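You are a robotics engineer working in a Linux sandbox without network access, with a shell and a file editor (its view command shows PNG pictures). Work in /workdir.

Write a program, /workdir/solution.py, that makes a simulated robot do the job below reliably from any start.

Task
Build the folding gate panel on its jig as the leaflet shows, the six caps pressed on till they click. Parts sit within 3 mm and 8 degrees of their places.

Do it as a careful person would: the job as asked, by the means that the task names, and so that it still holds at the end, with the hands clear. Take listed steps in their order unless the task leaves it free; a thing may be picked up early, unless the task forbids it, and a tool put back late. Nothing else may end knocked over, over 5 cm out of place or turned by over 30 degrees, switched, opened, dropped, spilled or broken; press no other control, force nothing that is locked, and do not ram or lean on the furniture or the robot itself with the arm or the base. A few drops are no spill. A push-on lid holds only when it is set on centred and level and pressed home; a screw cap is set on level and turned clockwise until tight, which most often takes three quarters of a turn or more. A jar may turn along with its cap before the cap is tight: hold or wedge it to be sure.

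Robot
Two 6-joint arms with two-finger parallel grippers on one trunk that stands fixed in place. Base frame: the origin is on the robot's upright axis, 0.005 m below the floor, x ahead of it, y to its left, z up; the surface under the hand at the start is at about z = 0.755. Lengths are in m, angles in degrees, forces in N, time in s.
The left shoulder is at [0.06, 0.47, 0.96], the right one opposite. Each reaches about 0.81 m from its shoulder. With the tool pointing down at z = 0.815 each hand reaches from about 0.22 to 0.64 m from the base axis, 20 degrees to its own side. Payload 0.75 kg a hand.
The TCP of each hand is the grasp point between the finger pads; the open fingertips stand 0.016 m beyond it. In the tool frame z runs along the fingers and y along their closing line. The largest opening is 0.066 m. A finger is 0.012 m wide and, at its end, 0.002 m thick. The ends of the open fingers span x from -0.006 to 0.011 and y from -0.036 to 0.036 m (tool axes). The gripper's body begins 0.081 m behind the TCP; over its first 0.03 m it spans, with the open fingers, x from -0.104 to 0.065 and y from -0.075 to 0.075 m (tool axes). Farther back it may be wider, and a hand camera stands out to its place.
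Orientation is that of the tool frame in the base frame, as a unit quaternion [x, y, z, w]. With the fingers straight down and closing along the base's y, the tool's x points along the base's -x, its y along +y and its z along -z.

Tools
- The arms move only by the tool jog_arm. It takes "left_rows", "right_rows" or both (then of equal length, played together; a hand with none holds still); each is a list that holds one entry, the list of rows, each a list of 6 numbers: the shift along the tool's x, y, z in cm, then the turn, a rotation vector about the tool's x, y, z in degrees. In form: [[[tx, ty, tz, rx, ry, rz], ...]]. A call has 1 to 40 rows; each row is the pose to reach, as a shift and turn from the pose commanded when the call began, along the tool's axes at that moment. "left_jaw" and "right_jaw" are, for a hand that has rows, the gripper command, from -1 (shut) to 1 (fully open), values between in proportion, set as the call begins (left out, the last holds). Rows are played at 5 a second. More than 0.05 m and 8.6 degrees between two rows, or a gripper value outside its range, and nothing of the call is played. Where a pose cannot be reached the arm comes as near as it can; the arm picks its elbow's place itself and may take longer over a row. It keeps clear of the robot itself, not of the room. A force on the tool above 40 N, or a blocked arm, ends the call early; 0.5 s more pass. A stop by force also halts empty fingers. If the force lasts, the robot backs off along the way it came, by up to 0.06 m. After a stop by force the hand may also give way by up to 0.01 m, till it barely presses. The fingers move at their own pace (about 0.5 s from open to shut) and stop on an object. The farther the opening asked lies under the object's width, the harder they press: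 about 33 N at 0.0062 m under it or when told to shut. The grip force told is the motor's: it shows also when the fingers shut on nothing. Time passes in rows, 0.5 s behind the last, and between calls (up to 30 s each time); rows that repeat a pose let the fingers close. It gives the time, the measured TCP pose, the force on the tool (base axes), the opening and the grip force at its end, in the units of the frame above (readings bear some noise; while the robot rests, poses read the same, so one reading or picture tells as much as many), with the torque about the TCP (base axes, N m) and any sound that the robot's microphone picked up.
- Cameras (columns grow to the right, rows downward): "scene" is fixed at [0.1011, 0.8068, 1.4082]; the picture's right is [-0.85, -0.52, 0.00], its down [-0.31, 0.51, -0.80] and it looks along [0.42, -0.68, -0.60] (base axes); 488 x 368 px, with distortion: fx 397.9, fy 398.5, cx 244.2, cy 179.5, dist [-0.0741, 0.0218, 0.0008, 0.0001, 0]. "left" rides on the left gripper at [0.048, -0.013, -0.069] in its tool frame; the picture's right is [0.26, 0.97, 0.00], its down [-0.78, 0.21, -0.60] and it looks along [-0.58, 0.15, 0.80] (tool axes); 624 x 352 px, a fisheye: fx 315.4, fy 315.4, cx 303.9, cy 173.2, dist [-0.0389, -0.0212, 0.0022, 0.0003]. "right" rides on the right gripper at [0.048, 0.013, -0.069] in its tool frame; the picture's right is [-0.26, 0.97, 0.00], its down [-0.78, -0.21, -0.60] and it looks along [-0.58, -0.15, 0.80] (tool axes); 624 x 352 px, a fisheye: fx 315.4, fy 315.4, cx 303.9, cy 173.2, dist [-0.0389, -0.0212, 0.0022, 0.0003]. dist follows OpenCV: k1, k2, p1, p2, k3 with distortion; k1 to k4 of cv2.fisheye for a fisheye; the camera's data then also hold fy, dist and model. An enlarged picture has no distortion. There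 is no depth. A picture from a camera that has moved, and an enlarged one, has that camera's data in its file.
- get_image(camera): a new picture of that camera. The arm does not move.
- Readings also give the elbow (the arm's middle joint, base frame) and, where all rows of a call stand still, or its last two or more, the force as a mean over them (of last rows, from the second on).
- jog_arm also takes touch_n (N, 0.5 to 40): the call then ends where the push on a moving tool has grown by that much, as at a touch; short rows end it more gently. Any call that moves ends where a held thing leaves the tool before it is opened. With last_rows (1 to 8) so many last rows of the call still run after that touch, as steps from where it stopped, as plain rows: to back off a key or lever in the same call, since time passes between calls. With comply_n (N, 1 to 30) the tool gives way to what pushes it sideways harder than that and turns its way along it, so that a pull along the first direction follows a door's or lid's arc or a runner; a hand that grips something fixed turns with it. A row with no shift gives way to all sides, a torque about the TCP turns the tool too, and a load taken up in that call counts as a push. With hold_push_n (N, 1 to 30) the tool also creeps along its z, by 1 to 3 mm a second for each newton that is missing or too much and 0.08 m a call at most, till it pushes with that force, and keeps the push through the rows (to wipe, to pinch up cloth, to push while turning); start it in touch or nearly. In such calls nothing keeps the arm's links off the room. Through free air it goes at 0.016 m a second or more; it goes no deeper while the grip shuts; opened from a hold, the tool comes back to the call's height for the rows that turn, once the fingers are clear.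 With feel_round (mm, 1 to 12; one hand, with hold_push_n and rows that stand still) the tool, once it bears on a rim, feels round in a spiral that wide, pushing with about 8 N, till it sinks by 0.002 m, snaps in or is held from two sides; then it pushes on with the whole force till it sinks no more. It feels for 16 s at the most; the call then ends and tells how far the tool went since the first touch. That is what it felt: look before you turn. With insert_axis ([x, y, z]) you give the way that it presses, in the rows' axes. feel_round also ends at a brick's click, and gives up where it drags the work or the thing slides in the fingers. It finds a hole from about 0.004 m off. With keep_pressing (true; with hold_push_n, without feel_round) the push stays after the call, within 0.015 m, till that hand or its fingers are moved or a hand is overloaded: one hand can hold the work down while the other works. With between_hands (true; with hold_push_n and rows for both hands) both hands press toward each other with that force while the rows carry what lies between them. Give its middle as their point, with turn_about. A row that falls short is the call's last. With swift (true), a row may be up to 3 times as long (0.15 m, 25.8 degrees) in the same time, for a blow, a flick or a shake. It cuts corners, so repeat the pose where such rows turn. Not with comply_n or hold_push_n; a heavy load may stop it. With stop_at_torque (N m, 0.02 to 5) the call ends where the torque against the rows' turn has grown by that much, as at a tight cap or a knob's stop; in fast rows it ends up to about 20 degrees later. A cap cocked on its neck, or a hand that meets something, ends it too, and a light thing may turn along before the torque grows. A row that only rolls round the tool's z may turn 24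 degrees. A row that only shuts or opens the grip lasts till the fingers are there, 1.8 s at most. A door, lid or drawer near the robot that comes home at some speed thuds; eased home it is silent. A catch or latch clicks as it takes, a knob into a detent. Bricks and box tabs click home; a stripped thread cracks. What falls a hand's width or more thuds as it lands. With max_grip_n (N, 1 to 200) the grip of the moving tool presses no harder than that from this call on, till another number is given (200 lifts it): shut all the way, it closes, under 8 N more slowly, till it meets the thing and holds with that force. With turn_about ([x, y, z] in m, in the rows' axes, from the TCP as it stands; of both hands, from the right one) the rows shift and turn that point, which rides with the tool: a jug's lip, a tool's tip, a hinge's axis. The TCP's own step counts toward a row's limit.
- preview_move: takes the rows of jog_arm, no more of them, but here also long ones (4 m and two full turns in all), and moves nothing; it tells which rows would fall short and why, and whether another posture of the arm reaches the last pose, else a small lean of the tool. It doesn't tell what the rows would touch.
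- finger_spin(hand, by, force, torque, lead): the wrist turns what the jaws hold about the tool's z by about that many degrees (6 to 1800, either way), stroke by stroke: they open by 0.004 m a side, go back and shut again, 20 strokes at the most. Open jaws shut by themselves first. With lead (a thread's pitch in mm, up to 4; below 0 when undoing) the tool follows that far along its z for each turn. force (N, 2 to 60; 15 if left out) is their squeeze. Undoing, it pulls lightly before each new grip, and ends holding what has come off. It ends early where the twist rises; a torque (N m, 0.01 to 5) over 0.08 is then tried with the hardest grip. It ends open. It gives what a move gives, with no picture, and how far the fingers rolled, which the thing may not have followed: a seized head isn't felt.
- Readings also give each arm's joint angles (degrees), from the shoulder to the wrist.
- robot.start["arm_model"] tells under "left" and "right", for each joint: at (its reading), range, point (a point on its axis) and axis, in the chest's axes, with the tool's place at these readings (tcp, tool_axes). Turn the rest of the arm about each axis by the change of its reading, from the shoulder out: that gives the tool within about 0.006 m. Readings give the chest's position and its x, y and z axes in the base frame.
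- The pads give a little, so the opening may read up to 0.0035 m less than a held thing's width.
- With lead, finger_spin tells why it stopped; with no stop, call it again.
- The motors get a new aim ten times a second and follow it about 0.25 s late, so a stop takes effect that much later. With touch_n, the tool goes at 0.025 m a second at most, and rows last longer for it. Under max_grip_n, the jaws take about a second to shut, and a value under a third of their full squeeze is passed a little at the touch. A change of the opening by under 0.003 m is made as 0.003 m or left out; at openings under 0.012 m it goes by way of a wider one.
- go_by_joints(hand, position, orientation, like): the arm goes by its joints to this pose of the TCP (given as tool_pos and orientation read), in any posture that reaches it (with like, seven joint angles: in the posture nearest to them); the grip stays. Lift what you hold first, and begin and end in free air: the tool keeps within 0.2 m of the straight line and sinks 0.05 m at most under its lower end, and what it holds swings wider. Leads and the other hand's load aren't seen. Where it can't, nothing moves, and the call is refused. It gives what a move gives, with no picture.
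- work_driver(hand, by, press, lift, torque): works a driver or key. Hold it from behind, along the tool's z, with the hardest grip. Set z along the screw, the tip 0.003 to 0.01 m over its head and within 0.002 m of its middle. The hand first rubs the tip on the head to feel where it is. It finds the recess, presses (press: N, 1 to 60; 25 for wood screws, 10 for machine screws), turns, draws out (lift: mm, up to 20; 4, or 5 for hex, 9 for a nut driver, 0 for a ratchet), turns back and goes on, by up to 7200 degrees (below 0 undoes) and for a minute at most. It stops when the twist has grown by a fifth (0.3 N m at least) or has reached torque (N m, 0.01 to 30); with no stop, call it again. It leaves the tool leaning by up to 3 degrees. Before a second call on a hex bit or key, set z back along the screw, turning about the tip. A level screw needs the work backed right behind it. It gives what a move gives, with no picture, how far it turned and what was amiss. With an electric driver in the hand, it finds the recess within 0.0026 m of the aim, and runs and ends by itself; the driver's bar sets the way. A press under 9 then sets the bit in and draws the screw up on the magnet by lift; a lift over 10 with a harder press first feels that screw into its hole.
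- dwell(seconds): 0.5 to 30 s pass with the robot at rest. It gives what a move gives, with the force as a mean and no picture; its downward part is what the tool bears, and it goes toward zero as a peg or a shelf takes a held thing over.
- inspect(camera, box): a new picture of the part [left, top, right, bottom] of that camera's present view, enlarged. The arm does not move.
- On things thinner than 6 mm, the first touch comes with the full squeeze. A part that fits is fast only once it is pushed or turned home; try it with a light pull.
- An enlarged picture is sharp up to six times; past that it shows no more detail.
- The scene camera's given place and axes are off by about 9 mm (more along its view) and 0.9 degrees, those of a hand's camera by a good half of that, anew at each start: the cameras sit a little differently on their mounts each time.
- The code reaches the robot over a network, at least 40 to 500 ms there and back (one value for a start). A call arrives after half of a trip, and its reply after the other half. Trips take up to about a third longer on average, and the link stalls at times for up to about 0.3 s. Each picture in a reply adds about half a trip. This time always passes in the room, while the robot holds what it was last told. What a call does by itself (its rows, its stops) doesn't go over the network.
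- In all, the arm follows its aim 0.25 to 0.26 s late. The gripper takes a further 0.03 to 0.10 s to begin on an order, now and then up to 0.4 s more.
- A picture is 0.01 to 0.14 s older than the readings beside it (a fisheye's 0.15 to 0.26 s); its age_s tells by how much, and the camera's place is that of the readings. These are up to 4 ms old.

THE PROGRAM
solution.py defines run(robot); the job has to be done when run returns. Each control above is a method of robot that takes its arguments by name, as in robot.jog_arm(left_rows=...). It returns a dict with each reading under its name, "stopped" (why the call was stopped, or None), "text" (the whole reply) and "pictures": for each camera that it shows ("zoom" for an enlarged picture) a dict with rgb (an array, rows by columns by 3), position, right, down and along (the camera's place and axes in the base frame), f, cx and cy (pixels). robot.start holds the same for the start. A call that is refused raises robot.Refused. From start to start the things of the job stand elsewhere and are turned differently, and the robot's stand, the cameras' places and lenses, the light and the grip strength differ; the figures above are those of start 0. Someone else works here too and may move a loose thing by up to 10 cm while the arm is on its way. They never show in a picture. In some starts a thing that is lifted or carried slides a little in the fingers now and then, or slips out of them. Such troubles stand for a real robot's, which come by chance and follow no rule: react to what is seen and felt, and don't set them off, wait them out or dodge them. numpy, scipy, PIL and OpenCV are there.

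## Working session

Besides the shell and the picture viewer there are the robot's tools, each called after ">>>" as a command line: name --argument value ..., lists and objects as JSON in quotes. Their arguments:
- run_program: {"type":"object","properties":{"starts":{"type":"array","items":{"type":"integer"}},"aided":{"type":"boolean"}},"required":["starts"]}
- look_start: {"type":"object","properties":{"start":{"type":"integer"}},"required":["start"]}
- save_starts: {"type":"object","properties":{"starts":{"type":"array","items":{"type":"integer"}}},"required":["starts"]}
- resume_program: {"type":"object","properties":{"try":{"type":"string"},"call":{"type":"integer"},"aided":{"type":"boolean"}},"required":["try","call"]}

Start 0 reads:
time_s: 0.0
left_tool_pos: [0.2736, 0.0924, 1.0786]
left_orientation: [0.002, 1.0, 0.007, -0.004]
left_wrist_force: [-0.4, -0.3, 0.7]
left_ft_torque: [0.07, 0.0, 0.01]
left_gripper_width: 0.066
left_grip_force: 0.1
left_joint angles: [60.5, 16.2, 0.0, 64.8, 0.0, 99.9, 60.2]
left_elbow: [0.129, 0.3468, 1.2321]
right_tool_pos: [0.3152, -0.159, 1.076]
right_orientation: [-0.002, 1.0, -0.006, -0.005]
right_wrist_force: [-0.2, -0.2, -0.5]
right_ft_torque: [0.02, 0.0, 0.0]
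right_gripper_width: 0.066
right_grip_force: 0.0
right_joint angles: [50.6, 9.2, 0.0, 75.2, 0.1, 96.5, 50.3]
right_elbow: [0.128, -0.3869, 1.2472]
chest position: [-0.0002, -0.0001, 0.96]
chest axes: [[1.0, -0.0004, 0.0], [0.0004, 1.0, 0.0], [0.0, 0.0, 1.0]]
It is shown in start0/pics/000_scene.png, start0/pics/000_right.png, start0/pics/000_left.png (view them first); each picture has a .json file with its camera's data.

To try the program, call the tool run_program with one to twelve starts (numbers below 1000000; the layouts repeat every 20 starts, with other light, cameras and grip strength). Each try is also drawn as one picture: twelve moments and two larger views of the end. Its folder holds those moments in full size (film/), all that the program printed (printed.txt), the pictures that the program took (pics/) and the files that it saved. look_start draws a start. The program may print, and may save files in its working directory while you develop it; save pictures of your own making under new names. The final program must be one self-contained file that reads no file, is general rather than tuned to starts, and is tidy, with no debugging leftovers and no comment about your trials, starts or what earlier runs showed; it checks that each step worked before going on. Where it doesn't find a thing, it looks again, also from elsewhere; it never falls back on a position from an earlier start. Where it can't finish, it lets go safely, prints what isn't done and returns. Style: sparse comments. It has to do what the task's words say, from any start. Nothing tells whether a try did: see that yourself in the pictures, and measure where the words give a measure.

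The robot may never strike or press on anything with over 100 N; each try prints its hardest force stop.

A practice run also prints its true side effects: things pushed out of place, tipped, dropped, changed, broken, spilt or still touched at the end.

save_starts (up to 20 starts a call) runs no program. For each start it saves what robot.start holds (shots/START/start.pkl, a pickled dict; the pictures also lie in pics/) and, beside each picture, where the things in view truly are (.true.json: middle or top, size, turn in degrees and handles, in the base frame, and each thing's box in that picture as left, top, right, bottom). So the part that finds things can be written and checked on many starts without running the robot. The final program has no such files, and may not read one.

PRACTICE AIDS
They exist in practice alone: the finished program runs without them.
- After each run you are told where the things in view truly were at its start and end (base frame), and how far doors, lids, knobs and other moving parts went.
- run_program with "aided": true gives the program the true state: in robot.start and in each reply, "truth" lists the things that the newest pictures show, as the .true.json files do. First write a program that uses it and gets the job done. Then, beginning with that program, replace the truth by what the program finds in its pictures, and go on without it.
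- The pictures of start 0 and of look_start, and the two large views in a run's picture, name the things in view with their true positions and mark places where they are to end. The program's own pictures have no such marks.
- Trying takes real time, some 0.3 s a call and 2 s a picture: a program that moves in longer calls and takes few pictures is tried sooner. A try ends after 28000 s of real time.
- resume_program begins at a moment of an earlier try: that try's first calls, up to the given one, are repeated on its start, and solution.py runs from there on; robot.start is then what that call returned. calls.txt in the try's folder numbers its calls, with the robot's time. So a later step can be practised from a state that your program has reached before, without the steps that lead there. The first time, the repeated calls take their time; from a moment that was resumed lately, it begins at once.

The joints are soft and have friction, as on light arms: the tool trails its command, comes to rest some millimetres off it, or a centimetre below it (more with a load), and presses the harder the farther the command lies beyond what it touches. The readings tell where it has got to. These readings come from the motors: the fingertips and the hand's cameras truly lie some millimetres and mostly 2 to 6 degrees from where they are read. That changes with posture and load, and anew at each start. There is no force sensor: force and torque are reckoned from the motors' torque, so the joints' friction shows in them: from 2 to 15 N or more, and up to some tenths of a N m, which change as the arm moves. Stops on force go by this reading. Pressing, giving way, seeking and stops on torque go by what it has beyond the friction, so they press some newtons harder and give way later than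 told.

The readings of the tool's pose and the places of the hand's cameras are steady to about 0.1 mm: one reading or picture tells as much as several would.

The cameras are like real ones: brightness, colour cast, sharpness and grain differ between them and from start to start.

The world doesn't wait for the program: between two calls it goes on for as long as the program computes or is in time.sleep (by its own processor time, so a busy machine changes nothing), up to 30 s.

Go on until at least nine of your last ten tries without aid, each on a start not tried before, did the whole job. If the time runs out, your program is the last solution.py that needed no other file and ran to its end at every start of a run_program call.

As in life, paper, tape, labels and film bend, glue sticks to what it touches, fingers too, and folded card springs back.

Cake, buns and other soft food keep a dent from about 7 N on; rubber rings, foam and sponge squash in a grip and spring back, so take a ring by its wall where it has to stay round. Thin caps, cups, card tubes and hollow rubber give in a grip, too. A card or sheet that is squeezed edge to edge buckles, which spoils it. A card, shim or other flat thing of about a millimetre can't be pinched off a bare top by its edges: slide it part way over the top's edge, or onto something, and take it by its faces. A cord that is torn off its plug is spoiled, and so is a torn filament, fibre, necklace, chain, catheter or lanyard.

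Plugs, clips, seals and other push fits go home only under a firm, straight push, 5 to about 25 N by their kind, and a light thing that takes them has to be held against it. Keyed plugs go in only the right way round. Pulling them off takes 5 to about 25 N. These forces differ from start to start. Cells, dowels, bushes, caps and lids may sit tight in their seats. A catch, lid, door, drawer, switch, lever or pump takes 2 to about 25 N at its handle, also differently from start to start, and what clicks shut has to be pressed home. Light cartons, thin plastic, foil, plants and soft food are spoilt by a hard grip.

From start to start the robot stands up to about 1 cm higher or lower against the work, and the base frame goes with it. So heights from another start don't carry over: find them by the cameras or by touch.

```bash
cd /workdir; ls -laR . | head -50; cat start0/pics/*.json; nproc; free -g
```

```text
.:
total 16
drwxr-xr-x  4 agent agent 4096 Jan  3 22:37 .
drwxr-xr-x 22 root  root  4096 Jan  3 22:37 ..
drwxr-xr-x  2 agent agent 4096 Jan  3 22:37 pics
drwxr-xr-x  3 agent agent 4096 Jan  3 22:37 start0

./pics:
total 8
drwxr-xr-x 2 agent agent 4096 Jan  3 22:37 .
drwxr-xr-x 4 agent agent 4096 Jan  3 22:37 ..

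./start0:
total 12
drwxr-xr-x 3 agent agent 4096 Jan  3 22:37 .
drwxr-xr-x 4 agent agent 4096 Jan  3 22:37 ..
drwxr-xr-x 2 agent agent 4096 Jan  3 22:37 pics

./start0/pics:
total 908
drwxr-xr-x 2 agent agent   4096 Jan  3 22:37 .
drwxr-xr-x 3 agent agent   4096 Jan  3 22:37 ..
-rw-r--r-- 1 agent agent    270 Jan  1  1970 000_left.json
-rw-r--r-- 1 agent agent 342220 Jan  1  1970 000_left.png
-rw-r--r-- 1 agent agent    274 Jan  1  1970 000_right.json
-rw-r--r-- 1 agent agent 312382 Jan  1  1970 000_right.png
-rw-r--r-- 1 agent agent    276 Jan  1  1970 000_scene.json
-rw-r--r-- 1 agent agent 249192 Jan  1  1970 000_scene.png
{"position": [0.2273, 0.078, 1.1479], "right": [-0.2533, 0.9672, 0.017], "down": [0.78, 0.1939, 0.595], "along": [0.5722, 0.1638, -0.8036], "f": 315.4, "cx": 303.9, "cy": 173.2, "fy": 315.4, "dist": [-0.0389, -0.0212, 0.0022, 0.0003], "model": "fisheye", "age_s": 0.171}{"position": [0.2681, -0.145, 1.145], "right": [0.2518, 0.9677, -0.0121], "down": [0.7821, -0.1961, 0.5915], "along": [0.57, -0.1583, -0.8063], "f": 315.4, "cx": 303.9, "cy": 173.2, "fy": 315.4, "dist": [-0.0389, -0.0212, 0.0022, 0.0003], "model": "fisheye", "age_s": 0.206}{"position": [0.1011, 0.8068, 1.4082], "right": [-0.8526, -0.5225, 0.0], "down": [-0.3123, 0.5095, -0.8018], "along": [0.419, -0.6836, -0.5976], "f": 397.9, "cx": 244.2, "cy": 179.5, "fy": 398.5, "dist": [-0.0741, 0.0218, 0.0008, 0.0001, 0], "model": "radial", "age_s": 0.034}2
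               total        used        free      shared  buff/cache   available
Mem:               3           0           3           0           0           3
Swap:              0           0           0
```

View /workdir/start0/pics/000_scene.png

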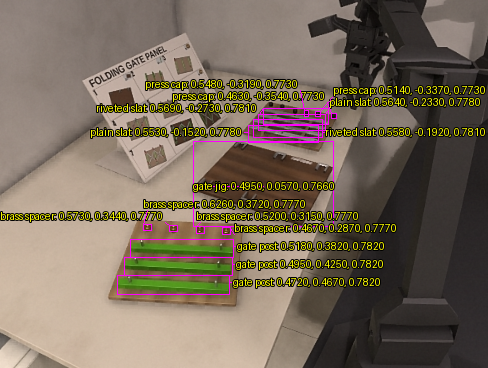

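View /workdir/start0/pics/000_right.png

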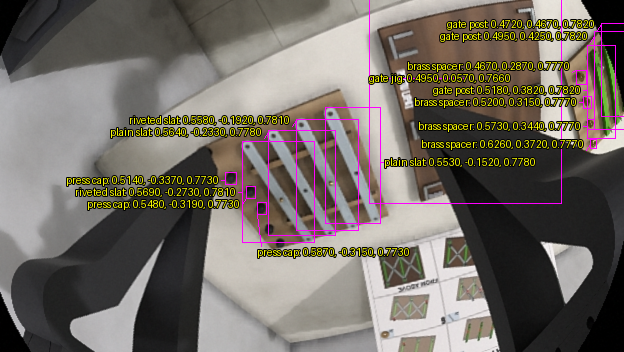

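View /workdir/start0/pics/000_left.png

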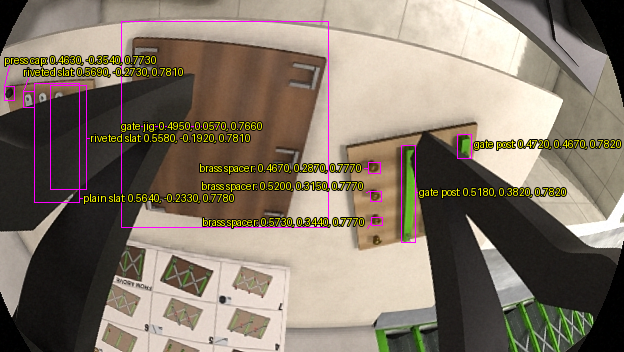

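>>> save_starts --starts '[0,1,2,3,4,5,6,7,8,9,10,11,12,13,14,15,16,17,18,19]'

```text
shots/0: start.pkl, pics/000_scene.true.json, pics/000_right.true.json, pics/000_left.true.json
shots/1: start.pkl, pics/000_scene.true.json, pics/000_right.true.json, pics/000_left.true.json
shots/2: start.pkl, pics/000_scene.true.json, pics/000_right.true.json, pics/000_left.true.json
shots/3: start.pkl, pics/000_scene.true.json, pics/000_right.true.json, pics/000_left.true.json
shots/4: start.pkl, pics/000_scene.true.json, pics/000_right.true.json, pics/000_left.true.json
shots/5: start.pkl, pics/000_scene.true.json, pics/000_right.true.json, pics/000_left.true.json
shots/6: start.pkl, pics/000_scene.true.json, pics/000_right.true.json, pics/000_left.true.json
shots/7: start.pkl, pics/000_scene.true.json, pics/000_right.true.json, pics/000_left.true.json
shots/8: start.pkl, pics/000_scene.true.json, pics/000_right.true.json, pics/000_left.true.json
shots/9: start.pkl, pics/000_scene.true.json, pics/000_right.true.json, pics/000_left.true.json
shots/10: start.pkl, pics/000_scene.true.json, pics/000_right.true.json, pics/000_left.true.json
shots/11: start.pkl, pics/000_scene.true.json, pics/000_right.true.json, pics/000_left.true.json
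shots/12: start.pkl, pics/000_scene.true.json, pics/000_right.true.json, pics/000_left.true.json
shots/13: start.pkl, pics/000_scene.true.json, pics/000_right.true.json, pics/000_left.true.json
shots/14: start.pkl, pics/000_scene.true.json, pics/000_right.true.json, pics/000_left.true.json
shots/15: start.pkl, pics/000_scene.true.json, pics/000_right.true.json, pics/000_left.true.json
shots/16: start.pkl, pics/000_scene.true.json, pics/000_right.true.json, pics/000_left.true.json
shots/17: start.pkl, pics/000_scene.true.json, pics/000_right.true.json, pics/000_left.true.json
shots/18: start.pkl, pics/000_scene.true.json, pics/000_right.true.json, pics/000_left.true.json
shots/19: start.pkl, pics/000_scene.true.json, pics/000_right.true.json, pics/000_left.true.json
```

```bash
cd /workdir; ls -R shots | head -30; cat shots/0/pics/*scene*.true.json; python3 -c "import sys,cv2,scipy,numpy; print(sys.version, cv2.__version__, scipy.__version__, numpy.__version__)"; pip list 2>/dev/null
```

```text
shots:
0
1
10
11
12
13
14
15
16
17
18
19
2
3
4
5
6
7
8
9

shots/0:
pics
start.pkl

shots/0/pics:
000_left.json
000_left.png
000_left.true.json
{"time_s": 0.0, "things": [{"name": "gate jig", "centre": [0.495, 0.057, 0.766], "size": [0.3, 0.25, 0.021], "yaw": 5.0, "tilt": 0, "foot_top_z": [0.755, 0.776], "box": [193, 141, 333, 226]}, {"name": "gate post", "centre": [0.518, 0.382, 0.782], "size": [0.016, 0.22, 0.031], "yaw": -62.0, "tilt": 0, "foot_top_z": [0.766, 0.797], "box": [130, 239, 233, 257]}, {"name": "gate post", "centre": [0.495, 0.425, 0.782], "size": [0.016, 0.22, 0.031], "yaw": -62.0, "tilt": 0, "foot_top_z": [0.766, 0.797], "box": [124, 257, 232, 275]}, {"name": "gate post", "centre": [0.472, 0.467, 0.782], "size": [0.016, 0.22, 0.031], "yaw": -62.0, "tilt": 0, "foot_top_z":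 [0.766, 0.797], "box": [117, 275, 229, 294]}, {"name": "riveted slat", "centre": [0.558, -0.192, 0.781], "size": [0.016, 0.226, 0.01], "yaw": -82.0, "tilt": 0, "foot_top_z": [0.776, 0.786], "box": [253, 119, 322, 137]}, {"name": "plain slat", "centre": [0.553, -0.152, 0.778], "size": [0.016, 0.226, 0.004], "yaw": -82.0, "tilt": 0, "foot_top_z": [0.776, 0.78], "box": [248, 125, 318, 142]}, {"name": "riveted slat", "centre": [0.569, -0.273, 0.781], "size": [0.016, 0.226, 0.01], "yaw": -82.0, "tilt": 0, "foot_top_z": [0.776, 0.786], "box": [263, 108, 328, 124]}, {"name": "plain slat", "centre": [0.564, -0.233, 0.778], "size": [0.016, 0.226, 0.004], "yaw": -82.0, "tilt": 0, "foot_top_z": [0.776, 0.78], "box": [258, 114, 325, 130]}, {"name": "brass spacer", "centre": [0.467, 0.287, 0.777], "size": [0.016, 0.016, 0.004], "yaw": -62.0, "tilt": 0, "foot_top_z": [0.775, 0.779], "box": [222, 227, 230, 234]}, {"name": "brass spacer", "centre": [0.52, 0.315, 0.777], "size": [0.016, 0.016, 0.004], "yaw": -62.0, "tilt": 0, "foot_top_z": [0.775, 0.779], "box": [196, 226, 204, 233]}, {"name": "brass spacer", "centre": [0.573, 0.344, 0.777], "size": [0.016, 0.016, 0.004], "yaw": -62.0, "tilt": 0, "foot_top_z": [0.775, 0.779], "box": [169, 225, 177, 231]}, {"name": "brass spacer", "centre": [0.626, 0.372, 0.777], "size": [0.016, 0.016, 0.004], "yaw": -62.0, "tilt": 0, "foot_top_z": [0.775, 0.779], "box": [143, 224, 151, 230]}, {"name": "press cap", "centre": [0.463, -0.354, 0.773], "size": [0.016, 0.015, 0.014], "yaw": 174.0, "tilt": 0, "foot_top_z": [0.766, 0.78], "box": [331, 113, 336, 118]}, {"name": "press cap", "centre": [0.514, -0.337, 0.773], "size": [0.016, 0.015, 0.014], "yaw": 8.0, "tilt": 0, "foot_top_z": [0.766, 0.78], "box": [315, 111, 320, 116]}, {"name": "press cap", "centre":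 [0.548, -0.319, 0.773], "size": [0.016, 0.015, 0.014], "yaw": 51.0, "tilt": 0, "foot_top_z": [0.766, 0.78], "box": [304, 110, 308, 116]}, {"name": "press cap", "centre": [0.587, -0.315, 0.773], "size": [0.016, 0.015, 0.014], "yaw": -26.0, "tilt": 0, "foot_top_z": [0.766, 0.78]}]}3.13.15 (main, Aug  5 2026, 12:25:43) [GCC 15.3.0] 4.12.0 1.16.1 2.3.5
```

```bash
cd /workdir; cat > /tmp/a.py <<'E'
import json,pickle,numpy as np
for s in range(20):
    T={}
    for c in ['scene','left','right']:
        for t in json.load(open(f'shots/{s}/pics/000_{c}.true.json'))['things']:
            T[(t['name'],tuple(t['centre']))]=t
    d=pickle.load(open(f'shots/{s}/start.pkl','rb'))
    print('==',s,d['left_tool_pos'],d['right_tool_pos'],d['pictures']['scene']['position'])
    for k in sorted(T):
        t=T[k]; print('  ',t['name'],t['centre'],t['size'],t['yaw'],t['foot_top_z'],{a:b for a,b in t.items() if a not in('name','centre','size','yaw','foot_top_z','box','tilt')})
E
python3 /tmp/a.py > /tmp/o.txt; head -90 /tmp/o.txt; grep -E "==|jig" /tmp/o.txt; python3 -c "
import pickle
d=pickle.load(open('shots/0/start.pkl','rb'))
for k,v in d.items():
    if k=='pictures':
        for c,p in v.items(): print(c,{a:(b.shape if a=='rgb' else b) for a,b in p.items()})
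    else: print(k,v)
"
```

```text
== 0 [0.2736, 0.0924, 1.0786] [0.3152, -0.159, 1.076] [0.1011 0.8068 1.4082]
   brass spacer [0.467, 0.287, 0.777] [0.016, 0.016, 0.004] -62.0 [0.775, 0.779] {}
   brass spacer [0.52, 0.315, 0.777] [0.016, 0.016, 0.004] -62.0 [0.775, 0.779] {}
   brass spacer [0.573, 0.344, 0.777] [0.016, 0.016, 0.004] -62.0 [0.775, 0.779] {}
   brass spacer [0.626, 0.372, 0.777] [0.016, 0.016, 0.004] -62.0 [0.775, 0.779] {}
   gate jig [0.495, 0.057, 0.766] [0.3, 0.25, 0.021] 5.0 [0.755, 0.776] {}
   gate post [0.472, 0.467, 0.782] [0.016, 0.22, 0.031] -62.0 [0.766, 0.797] {}
   gate post [0.495, 0.425, 0.782] [0.016, 0.22, 0.031] -62.0 [0.766, 0.797] {}
   gate post [0.518, 0.382, 0.782] [0.016, 0.22, 0.031] -62.0 [0.766, 0.797] {}
   plain slat [0.553, -0.152, 0.778] [0.016, 0.226, 0.004] -82.0 [0.776, 0.78] {}
   plain slat [0.564, -0.233, 0.778] [0.016, 0.226, 0.004] -82.0 [0.776, 0.78] {}
   press cap [0.463, -0.354, 0.773] [0.016, 0.015, 0.014] 174.0 [0.766, 0.78] {}
   press cap [0.514, -0.337, 0.773] [0.016, 0.015, 0.014] 8.0 [0.766, 0.78] {}
   press cap [0.548, -0.319, 0.773] [0.016, 0.015, 0.014] 51.0 [0.766, 0.78] {}
   press cap [0.587, -0.315, 0.773] [0.016, 0.015, 0.014] -26.0 [0.766, 0.78] {}
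   riveted slat [0.558, -0.192, 0.781] [0.016, 0.226, 0.01] -82.0 [0.776, 0.786] {}
   riveted slat [0.569, -0.273, 0.781] [0.016, 0.226, 0.01] -82.0 [0.776, 0.786] {}
== 1 [0.2858, -0.0322, 0.9596] [0.3045, -0.4467, 1.0639] [ 0.8619 -0.0431  1.6093]
   brass spacer [0.625, -0.465, 0.77] [0.016, 0.016, 0.004] -133.0 [0.768, 0.772] {}
   brass spacer [0.669, -0.506, 0.77] [0.016, 0.016, 0.004] -133.0 [0.768, 0.772] {}
   brass spacer [0.713, -0.546, 0.77] [0.016, 0.016, 0.004] -133.0 [0.768, 0.772] {}
   brass spacer [0.757, -0.587, 0.77] [0.016, 0.016, 0.004] -133.0 [0.768, 0.772] {}
   gate jig [0.451, -0.649, 0.758] [0.3, 0.25, 0.021] -146.0 [0.748, 0.769] {}
   gate post [0.732, -0.482, 0.774] [0.016, 0.22, 0.031] -133.0 [0.759, 0.79] {}
   gate post [0.764, -0.447, 0.774] [0.016, 0.22, 0.031] -133.0 [0.759, 0.79] {}
   gate post [0.797, -0.411, 0.774] [0.016, 0.22, 0.031] -133.0 [0.759, 0.79] {}
   plain slat [0.262, -0.88, 0.771] [0.016, 0.226, 0.004] -137.0 [0.769, 0.773] {}
   plain slat [0.323, -0.824, 0.771] [0.016, 0.226, 0.004] -137.0 [0.769, 0.773] {}
   press cap [0.109, -0.827, 0.755] [0.016, 0.015, 0.014] -49.0 [0.748, 0.762] {}
   press cap [0.137, -0.809, 0.755] [0.016, 0.015, 0.014] -103.0 [0.748, 0.762] {}
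   press cap [0.195, -0.918, 0.766] [0.016, 0.015, 0.014] -177.0 [0.759, 0.773] {}
   press cap [0.206, -0.961, 0.766] [0.016, 0.015, 0.014] -47.0 [0.759, 0.773] {}
   riveted slat [0.232, -0.908, 0.774] [0.016, 0.226, 0.01] -137.0 [0.769, 0.779] {}
   riveted slat [0.293, -0.852, 0.774] [0.016, 0.226, 0.01] -137.0 [0.769, 0.779] {}
== 2 [0.4038, 0.5792, 0.9554] [0.381, -0.4331, 1.0388] [-0.8136  2.394   1.9282]
   brass spacer [0.44, 0.167, 0.775] [0.016, 0.016, 0.004] -97.0 [0.773, 0.777] {}
   brass spacer [0.499, 0.16, 0.775] [0.016, 0.016, 0.004] -97.0 [0.773, 0.777] {}
   brass spacer [0.559, 0.152, 0.775] [0.016, 0.016, 0.004] -97.0 [0.773, 0.777] {}
   gate jig [0.493, -0.083, 0.763] [0.3, 0.25, 0.021] 168.0 [0.753, 0.774] {}
   gate post [0.536, 0.216, 0.779] [0.016, 0.22, 0.031] -97.0 [0.764, 0.795] {}
   gate post [0.542, 0.263, 0.779] [0.016, 0.22, 0.031] -97.0 [0.764, 0.795] {}
   gate post [0.548, 0.311, 0.779] [0.016, 0.22, 0.031] -97.0 [0.764, 0.795] {}
   plain slat [0.453, -0.388, 0.776] [0.016, 0.226, 0.004] -105.0 [0.774, 0.778] {}
   plain slat [0.475, -0.309, 0.776] [0.016, 0.226, 0.004] -105.0 [0.774, 0.778] {}
   press cap [0.326, -0.453, 0.771] [0.016, 0.015, 0.014] -15.0 [0.764, 0.778] {}
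   press cap [0.367, -0.45, 0.771] [0.016, 0.015, 0.014] -75.0 [0.764, 0.778] {}
   press cap [0.407, -0.475, 0.771] [0.016, 0.015, 0.014] -15.0 [0.764, 0.778] {}
   press cap [0.448, -0.487, 0.771] [0.016, 0.015, 0.014] -15.0 [0.764, 0.778] {}
   press cap [0.501, -0.483, 0.771] [0.016, 0.015, 0.014] 126.0 [0.764, 0.778] {}
   riveted slat [0.442, -0.427, 0.779] [0.016, 0.226, 0.01] -105.0 [0.774, 0.784] {}
   riveted slat [0.464, -0.348, 0.779] [0.016, 0.226, 0.01] -105.0 [0.774, 0.784] {}
== 3 [0.2803, 0.0659, 1.0575] [0.4227, -0.3057, 0.992] [0.3526 0.7563 1.4623]
   brass spacer [0.375, 0.271, 0.764] [0.016, 0.016, 0.004] -102.0 [0.762, 0.766] {}
   brass spacer [0.434, 0.259, 0.764] [0.016, 0.016, 0.004] -102.0 [0.762, 0.766] {}
   brass spacer [0.493, 0.247, 0.764] [0.016, 0.016, 0.004] -102.0 [0.762, 0.766] {}
   brass spacer [0.551, 0.235, 0.764] [0.016, 0.016, 0.004] -102.0 [0.762, 0.766] {}
   gate jig [0.533, 0.007, 0.753] [0.3, 0.25, 0.021] -84.0 [0.742, 0.763] {}
   gate post [0.475, 0.312, 0.769] [0.016, 0.22, 0.031] -102.0 [0.753, 0.784] {}
   gate post [0.485, 0.359, 0.769] [0.016, 0.22, 0.031] -102.0 [0.753, 0.784] {}
   gate post [0.495, 0.406, 0.769] [0.016, 0.22, 0.031] -102.0 [0.753, 0.784] {}
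   plain slat [0.534, -0.202, 0.765] [0.016, 0.226, 0.004] -84.0 [0.763, 0.767] {}
   plain slat [0.542, -0.284, 0.765] [0.016, 0.226, 0.004] -84.0 [0.763, 0.767] {}
   press cap [0.408, -0.349, 0.749] [0.016, 0.015, 0.014] -27.0 [0.742, 0.756] {}
   press cap [0.437, -0.385, 0.76] [0.016, 0.015, 0.014] 80.0 [0.753, 0.767] {}
   press cap [0.543, -0.357, 0.76] [0.016, 0.015, 0.014] 113.0 [0.753, 0.767] {}
   press cap [0.578, -0.361, 0.76] [0.016, 0.015, 0.014] -170.0 [0.753, 0.767] {}
   riveted slat [0.538, -0.243, 0.768] [0.016, 0.226, 0.01] -84.0 [0.763, 0.773] {}
   riveted slat [0.546, -0.324, 0.768] [0.016, 0.226, 0.01] -84.0 [0.763, 0.773] {}
== 4 [0.2826, -0.0498, 0.9542] [0.3013, -0.3577, 1.0489] [0.1551 0.3854 1.5969]
   brass spacer [0.476, 0.063, 0.765] [0.016, 0.016, 0.004] -117.0 [0.763, 0.767] {}
   brass spacer [0.529, 0.036, 0.765] [0.016, 0.016, 0.004] -117.0 [0.763, 0.767] {}
   brass spacer [0.583, 0.009, 0.765] [0.016, 0.016, 0.004] -117.0 [0.763, 0.767] {}
   brass spacer [0.637, -0.018, 0.765] [0.016, 0.016, 0.004] -117.0 [0.763, 0.767] {}
   gate jig [0.495, -0.225, 0.753] [0.3, 0.25, 0.021] -179.0 [0.743, 0.764] {}
   gate post [0.583, 0.076, 0.769] [0.016, 0.22, 0.031] -117.0 [0.754, 0.785] {}
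   gate post [0.605, 0.119, 0.769] [0.016, 0.22, 0.031] -117.0 [0.754, 0.785] {}
   gate post [0.626, 0.162, 0.769] [0.016, 0.22, 0.031] -117.0 [0.754, 0.785] {}
   plain slat [0.468, -0.499, 0.766] [0.016, 0.226, 0.004] -99.0 [0.764, 0.768] {}
   plain slat [0.48, -0.418, 0.766] [0.016, 0.226, 0.004] -99.0 [0.764, 0.768] {}
   press cap [0.353, -0.589, 0.761] [0.016, 0.015, 0.014] 45.0 [0.754, 0.767] {}
   press cap [0.39, -0.585, 0.761] [0.016, 0.015, 0.014] -9.0 [0.754, 0.767] {}
   press cap [0.426, -0.608, 0.761] [0.016, 0.015, 0.014] -53.0 [0.754, 0.767] {}
   press cap [0.556, -0.611, 0.761] [0.016, 0.015, 0.014] -9.0 [0.754, 0.767] {}
   riveted slat [0.461, -0.54, 0.769] [0.016, 0.226, 0.01] -99.0 [0.764, 0.774] {}
   riveted slat [0.474, -0.459, 0.769] [0.016, 0.226, 0.01] -99.0 [0.764, 0.774] {}
== 5 [0.3509, 0.0155, 0.9695] [0.3308, -0.255, 1.0839] [0.2242 0.8876 1.1064]
   brass spacer [0.352, 0.233, 0.78] [0.016, 0.016, 0.004] -87.0 [0.778, 0.782] {}
   brass spacer [0.412, 0.236, 0.78] [0.016, 0.016, 0.004] -87.0 [0.778, 0.782] {}
   brass spacer [0.472, 0.24, 0.78] [0.016, 0.016, 0.004] -87.0 [0.778, 0.782] {}
   brass spacer [0.532, 0.243, 0.78] [0.016, 0.016, 0.004] -87.0 [0.778, 0.782] {}
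== 0 [0.2736, 0.0924, 1.0786] [0.3152, -0.159, 1.076] [0.1011 0.8068 1.4082]
   gate jig [0.495, 0.057, 0.766] [0.3, 0.25, 0.021] 5.0 [0.755, 0.776] {}
== 1 [0.2858, -0.0322, 0.9596] [0.3045, -0.4467, 1.0639] [ 0.8619 -0.0431  1.6093]
   gate jig [0.451, -0.649, 0.758] [0.3, 0.25, 0.021] -146.0 [0.748, 0.769] {}
== 2 [0.4038, 0.5792, 0.9554] [0.381, -0.4331, 1.0388] [-0.8136  2.394   1.9282]
   gate jig [0.493, -0.083, 0.763] [0.3, 0.25, 0.021] 168.0 [0.753, 0.774] {}
== 3 [0.2803, 0.0659, 1.0575] [0.4227, -0.3057, 0.992] [0.3526 0.7563 1.4623]
   gate jig [0.533, 0.007, 0.753] [0.3, 0.25, 0.021] -84.0 [0.742, 0.763] {}
== 4 [0.2826, -0.0498, 0.9542] [0.3013, -0.3577, 1.0489] [0.1551 0.3854 1.5969]
   gate jig [0.495, -0.225, 0.753] [0.3, 0.25, 0.021] -179.0 [0.743, 0.764] {}
== 5 [0.3509, 0.0155, 0.9695] [0.3308, -0.255, 1.0839] [0.2242 0.8876 1.1064]
   gate jig [0.436, 0.0, 0.768] [0.3, 0.25, 0.021] -20.0 [0.758, 0.779] {}
== 6 [0.3388, 0.0966, 1.0059] [0.3601, -0.2098, 0.9927] [0.0851 0.8269 1.4318]
   gate jig [0.523, 0.059, 0.767] [0.3, 0.25, 0.021] -80.0 [0.756, 0.777] {}
== 7 [0.2841, 0.0494, 1.047] [0.3732, -0.2658, 1.0543] [-0.0061  0.8534  1.1745]
   gate jig [0.423, 0.053, 0.753] [0.3, 0.25, 0.021] -79.0 [0.742, 0.763] {}
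== 8 [0.2861, 0.034, 1.0422] [0.3511, -0.3331, 1.0616] [-0.157   0.6668  1.9375]
   gate jig [0.412, 0.003, 0.762] [0.3, 0.25, 0.021] -87.0 [0.752, 0.773] {}
== 9 [0.3508, 0.0252, 0.957] [0.4377, -0.3587, 1.0587] [0.0583 0.801  1.2811]
   gate jig [0.448, -0.036, 0.756] [0.3, 0.25, 0.021] -91.0 [0.746, 0.767] {}
== 10 [0.2828, 0.0545, 1.0734] [0.3504, -0.2262, 1.0417] [0.0642 0.8186 1.3856]
   gate jig [0.44, 0.024, 0.753] [0.3, 0.25, 0.021] -86.0 [0.742, 0.763] {}
== 11 [0.3362, 0.1068, 1.049] [0.3673, -0.2505, 1.0276] [0.4335 0.9195 1.1883]
   gate jig [0.525, 0.083, 0.768] [0.3, 0.25, 0.021] -78.0 [0.757, 0.778] {}
== 12 [0.3522, -0.0081, 0.9698] [0.3444, -0.3889, 1.0732] [0.1912 0.7942 1.081 ]
   gate jig [0.469, -0.076, 0.768] [0.3, 0.25, 0.021] -3.0 [0.758, 0.779] {}
== 13 [0.3404, 0.0892, 0.997] [0.3592, -0.2122, 1.0628] [-1.8945  1.3814  1.6024]
   gate jig [0.53, 0.03, 0.753] [0.3, 0.25, 0.021] -83.0 [0.743, 0.764] {}
== 14 [0.3512, -0.003, 0.9556] [0.2908, -0.4358, 1.0783] [-0.0072  0.7456  1.1537]
   gate jig [0.474, -0.094, 0.755] [0.3, 0.25, 0.021] -93.0 [0.745, 0.766] {}
== 15 [0.3491, 0.0366, 0.9546] [0.3362, -0.3382, 1.0833] [0.1054 0.8317 1.0632]
   gate jig [0.516, -0.039, 0.753] [0.3, 0.25, 0.021] 14.0 [0.742, 0.763] {}
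== 16 [0.345, 0.0705, 1.017] [0.3729, -0.2984, 1.0857] [0.2095 0.8521 1.2398]
   gate jig [0.453, 0.03, 0.762] [0.3, 0.25, 0.021] -81.0 [0.752, 0.773] {}
== 17 [0.3513, -0.0031, 0.9583] [0.3855, -0.4266, 1.0825] [0.203  0.1166 1.8099]
   gate jig [0.428, -0.027, 0.758] [0.3, 0.25, 0.021] -93.0 [0.747, 0.768] {}
== 18 [0.3483, 0.0428, 0.9679] [0.3759, -0.3945, 1.0046] [-0.3871  0.8562  2.22  ]
   gate jig [0.463, -0.025, 0.766] [0.3, 0.25, 0.021] -87.0 [0.756, 0.777] {}
== 19 [0.3499, 0.0319, 0.9552] [0.3518, -0.2812, 1.0857] [-0.0196  0.7619  1.1578]
   gate jig [0.453, 0.021, 0.754] [0.3, 0.25, 0.021] -85.0 [0.744, 0.765] {}
stopped None
text time_s: 0.0
left_tool_pos: [0.2736, 0.0924, 1.0786]
left_orientation: [0.002, 1.0, 0.007, -0.004]
left_wrist_force: [-0.4, -0.3, 0.7]
left_ft_torque: [0.07, 0.0, 0.01]
left_gripper_width: 0.066
left_grip_force: 0.1
left_joint angles: [60.5, 16.2, 0.0, 64.8, 0.0, 99.9, 60.2]
left_elbow: [0.129, 0.3468, 1.2321]
right_tool_pos: [0.3152, -0.159, 1.076]
right_orientation: [-0.002, 1.0, -0.006, -0.005]
right_wrist_force: [-0.2, -0.2, -0.5]
right_ft_torque: [0.02, 0.0, 0.0]
right_gripper_width: 0.066
right_grip_force: 0.0
right_joint angles: [50.6, 9.2, 0.0, 75.2, 0.1, 96.5, 50.3]
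right_elbow: [0.128, -0.3869, 1.2472]
chest position: [-0.0002, -0.0001, 0.96]
chest axes: [[1.0, -0.0004, 0.0], [0.0004, 1.0, 0.0], [0.0, 0.0, 1.0]]
time_s 0.0
left_tool_pos [0.2736, 0.0924, 1.0786]
left_orientation [0.002, 1.0, 0.007, -0.004]
left_wrist_force [-0.4, -0.3, 0.7]
left_ft_torque [0.07, 0.0, 0.01]
left_gripper_width 0.066
left_grip_force 0.1
left_joint angles [60.5, 16.2, 0.0, 64.8, 0.0, 99.9, 60.2]
left_elbow [0.129, 0.3468, 1.2321]
right_tool_pos [0.3152, -0.159, 1.076]
right_orientation [-0.002, 1.0, -0.006, -0.005]
right_wrist_force [-0.2, -0.2, -0.5]
right_ft_torque [0.02, 0.0, 0.0]
right_gripper_width 0.066
right_grip_force 0.0
right_joint angles [50.6, 9.2, 0.0, 75.2, 0.1, 96.5, 50.3]
right_elbow [0.128, -0.3869, 1.2472]
chest position [-0.0002, -0.0001, 0.96]
chest axes [[1.0, -0.0004, 0.0], [0.0004, 1.0, 0.0], [0.0, 0.0, 1.0]]
scene {'position': array([0.1011, 0.8068, 1.4082]), 'right': array([-0.8526, -0.5225,  0.    ]), 'down': array([-0.3123,  0.5095, -0.8018]), 'along': array([ 0.419 , -0.6836, -0.5976]), 'f': 397.9, 'cx': 244.2, 'cy': 179.5, 'fy': 398.5, 'dist': array([-0.0741,  0.0218,  0.0008,  0.0001,  0.    ]), 'model': 'radial', 'age_s': 0.034, 'rgb': (368, 488, 3)}
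right {'position': array([ 0.2681, -0.145 ,  1.145 ]), 'right': array([ 0.2518,  0.9677, -0.0121]), 'down': array([ 0.7821, -0.1961,  0.5915]), 'along': array([ 0.57  , -0.1583, -0.8063]), 'f': 315.4, 'cx': 303.9, 'cy': 173.2, 'fy': 315.4, 'dist': array([-0.0389, -0.0212,  0.0022,  0.0003]), 'model': 'fisheye', 'age_s': 0.206, 'rgb': (352, 624, 3)}
left {'position': array([0.2273, 0.078 , 1.1479]), 'right': array([-0.2533,  0.9672,  0.017 ]), 'down': array([0.78  , 0.1939, 0.595 ]), 'along': array([ 0.5722,  0.1638, -0.8036]), 'f': 315.4, 'cx': 303.9, 'cy': 173.2, 'fy': 315.4, 'dist': array([-0.0389, -0.0212,  0.0022,  0.0003]), 'model': 'fisheye', 'age_s': 0.171, 'rgb': (352, 624, 3)}
arm_model {'left': {'at': [60.49, 16.17, 0.0, 64.84, 0.03, 99.92, 60.25], 'range': [[-175.0, 175.0], [-104.0, 70.0], [0.0, 0.0], [2.0, 178.0], [-175.0, 175.0], [-105.0, 126.0], [-175.0, 175.0]], 'point': [[0.06, 0.47, -0.048], [0.06, 0.47, 0.0], [0.06, 0.47, 0.0], [0.1293, 0.3475, 0.2715], [0.2267, 0.1756, 0.3028], [0.2753, 0.0896, 0.3184], [0.2744, 0.0911, 0.2136]], 'axis': [[0.0, 0.0, -1.0], [0.8703, 0.4926, 0.0], [0.0, 0.0, 0.0], [0.8703, 0.4926, 0.0], [-0.4866, 0.8596, -0.1561], [0.8703, 0.4925, -0.0004], [0.0085, -0.0141, 0.9999]], 'slides': [False, False, False, False, False, False, False], 'tcp': [0.2737, 0.0924, 0.1187], 'tool_axes': [[-1.0, 0.0034, 0.0077], [0.0035, 0.9999, 0.014], [-0.0077, 0.0141, -0.9999]]}, 'right': {'at': [50.59, 9.24, 0.0, 75.18, 0.09, 96.52, 50.35], 'range': [[-175.0, 175.0], [-104.0, 70.0], [0.0, 0.0], [2.0, 178.0], [-175.0, 175.0], [-105.0, 126.0], [-175.0, 175.0]], 'point': [[0.06, -0.47, -0.0481], [0.06, -0.47, 0.0], [0.06, -0.47, 0.0], [0.1279, -0.3874, 0.2866], [0.2543, -0.2336, 0.306], [0.3175, -0.1567, 0.3157], [0.3162, -0.1579, 0.211]], 'axis': [[0.0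, 0.0, 1.0], [-0.7726, 0.6349, 0.0], [0.0, 0.0, 0.0], [-0.7726, 0.6349, 0.0], [0.6319, 0.7689, 0.0973], [-0.7727, 0.6348, 0.0015], [-0.0115, -0.0116, -0.9999]], 'slides': [False, False, False, False, False, False, False], 'tcp': [0.3152, -0.159, 0.116], 'tool_axes': [[-0.9999, -0.0035, 0.0108], [-0.0036, 0.9999, -0.0116], [-0.0107, -0.0116, -0.9999]]}}
```

```bash
cd /workdir; python3 -c "
from PIL import Image
W=Image.new('RGB',(488*4,368*5))
for s in range(20):
    W.paste(Image.open(f'shots/{s}/pics/000_scene.png'),(488*(s%4),368*(s//4)))
W.save('/tmp/scenes.png')
"
```

```text
(no output)
```

View /tmp/scenes.png

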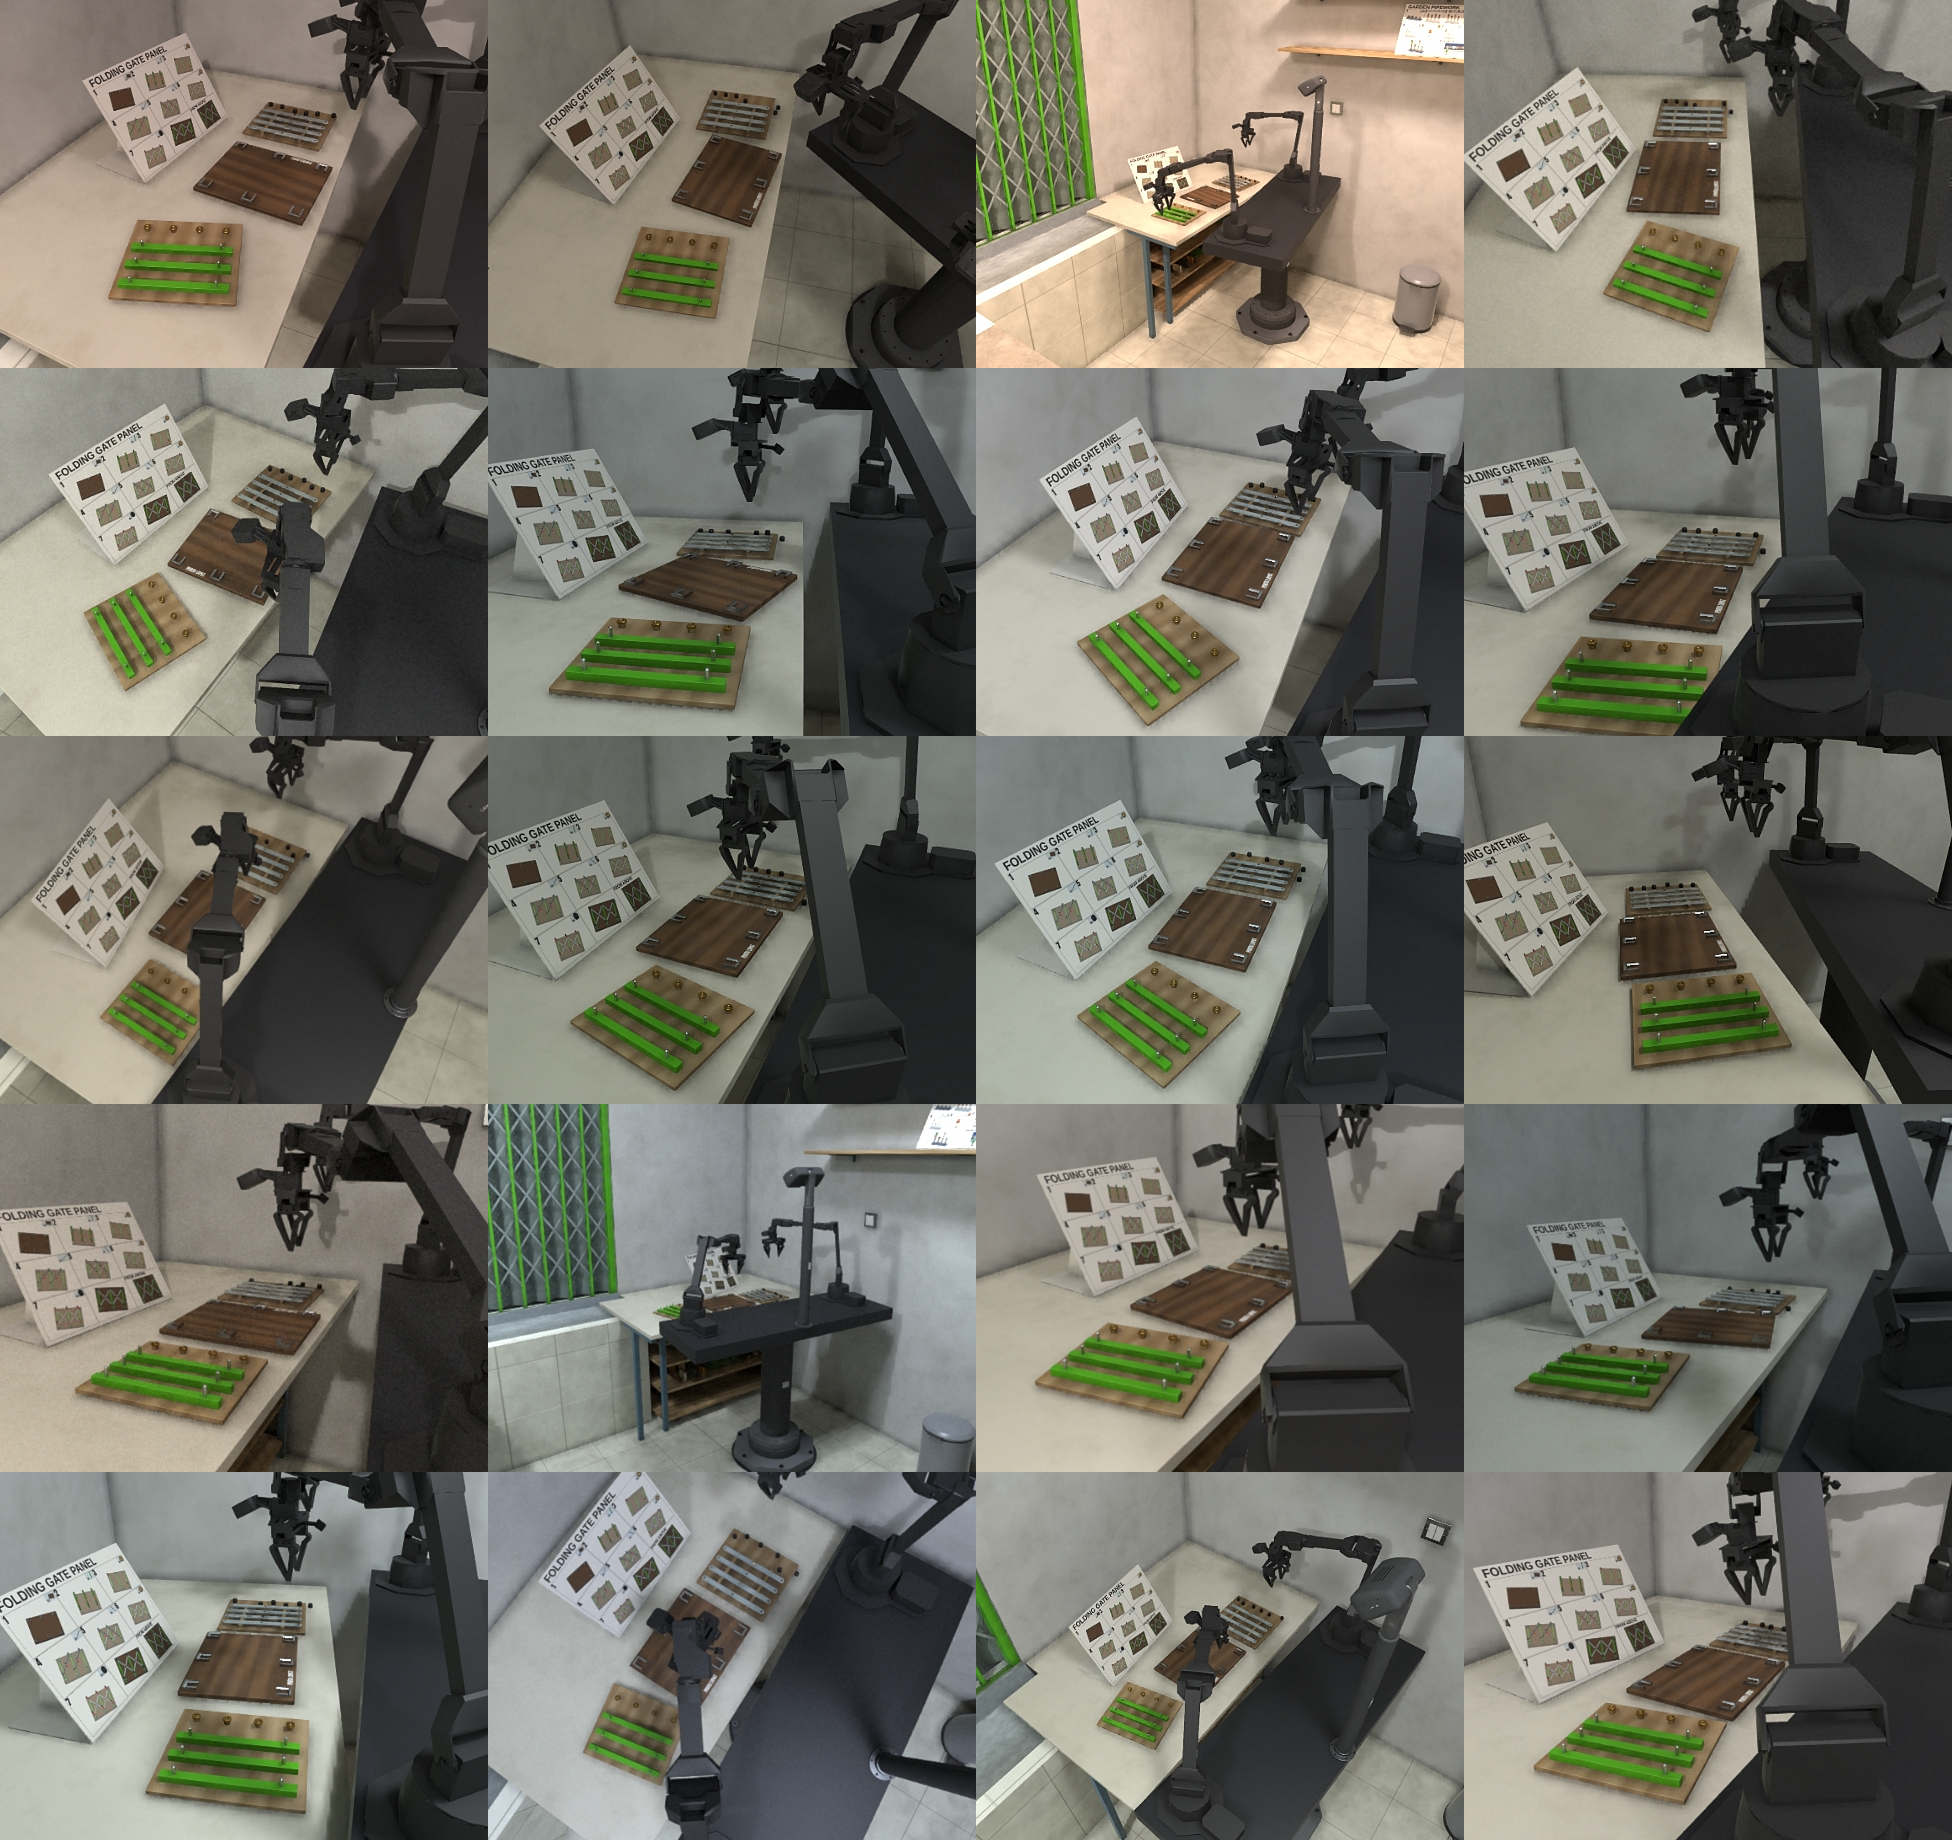

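```bash
cd /workdir; cat > solution.py <<'E'
from PIL import Image
def run(robot):
    def z(cam,box,name):
        r=robot.inspect(camera=cam,box=box)
        p=r['pictures']['zoom']
        print(name,{k:v for k,v in p.items() if k!='rgb'},p['rgb'].shape, r['text'])
        Image.fromarray(p['rgb']).save(name+'.png')
    z('scene',[0,70,210,260],'leaf')
    z('scene',[0,80,110,165],'leaf_a')
    z('scene',[80,70,190,155],'leaf_b')
    z('scene',[30,135,140,220],'leaf_c')
    z('scene',[105,125,205,205],'leaf_d')
    z('scene',[160,160,330,260],'jig')
    z('scene',[90,225,260,340],'tray')
    print(robot.start.get('truth'))
E
```

```text
(no output)
```

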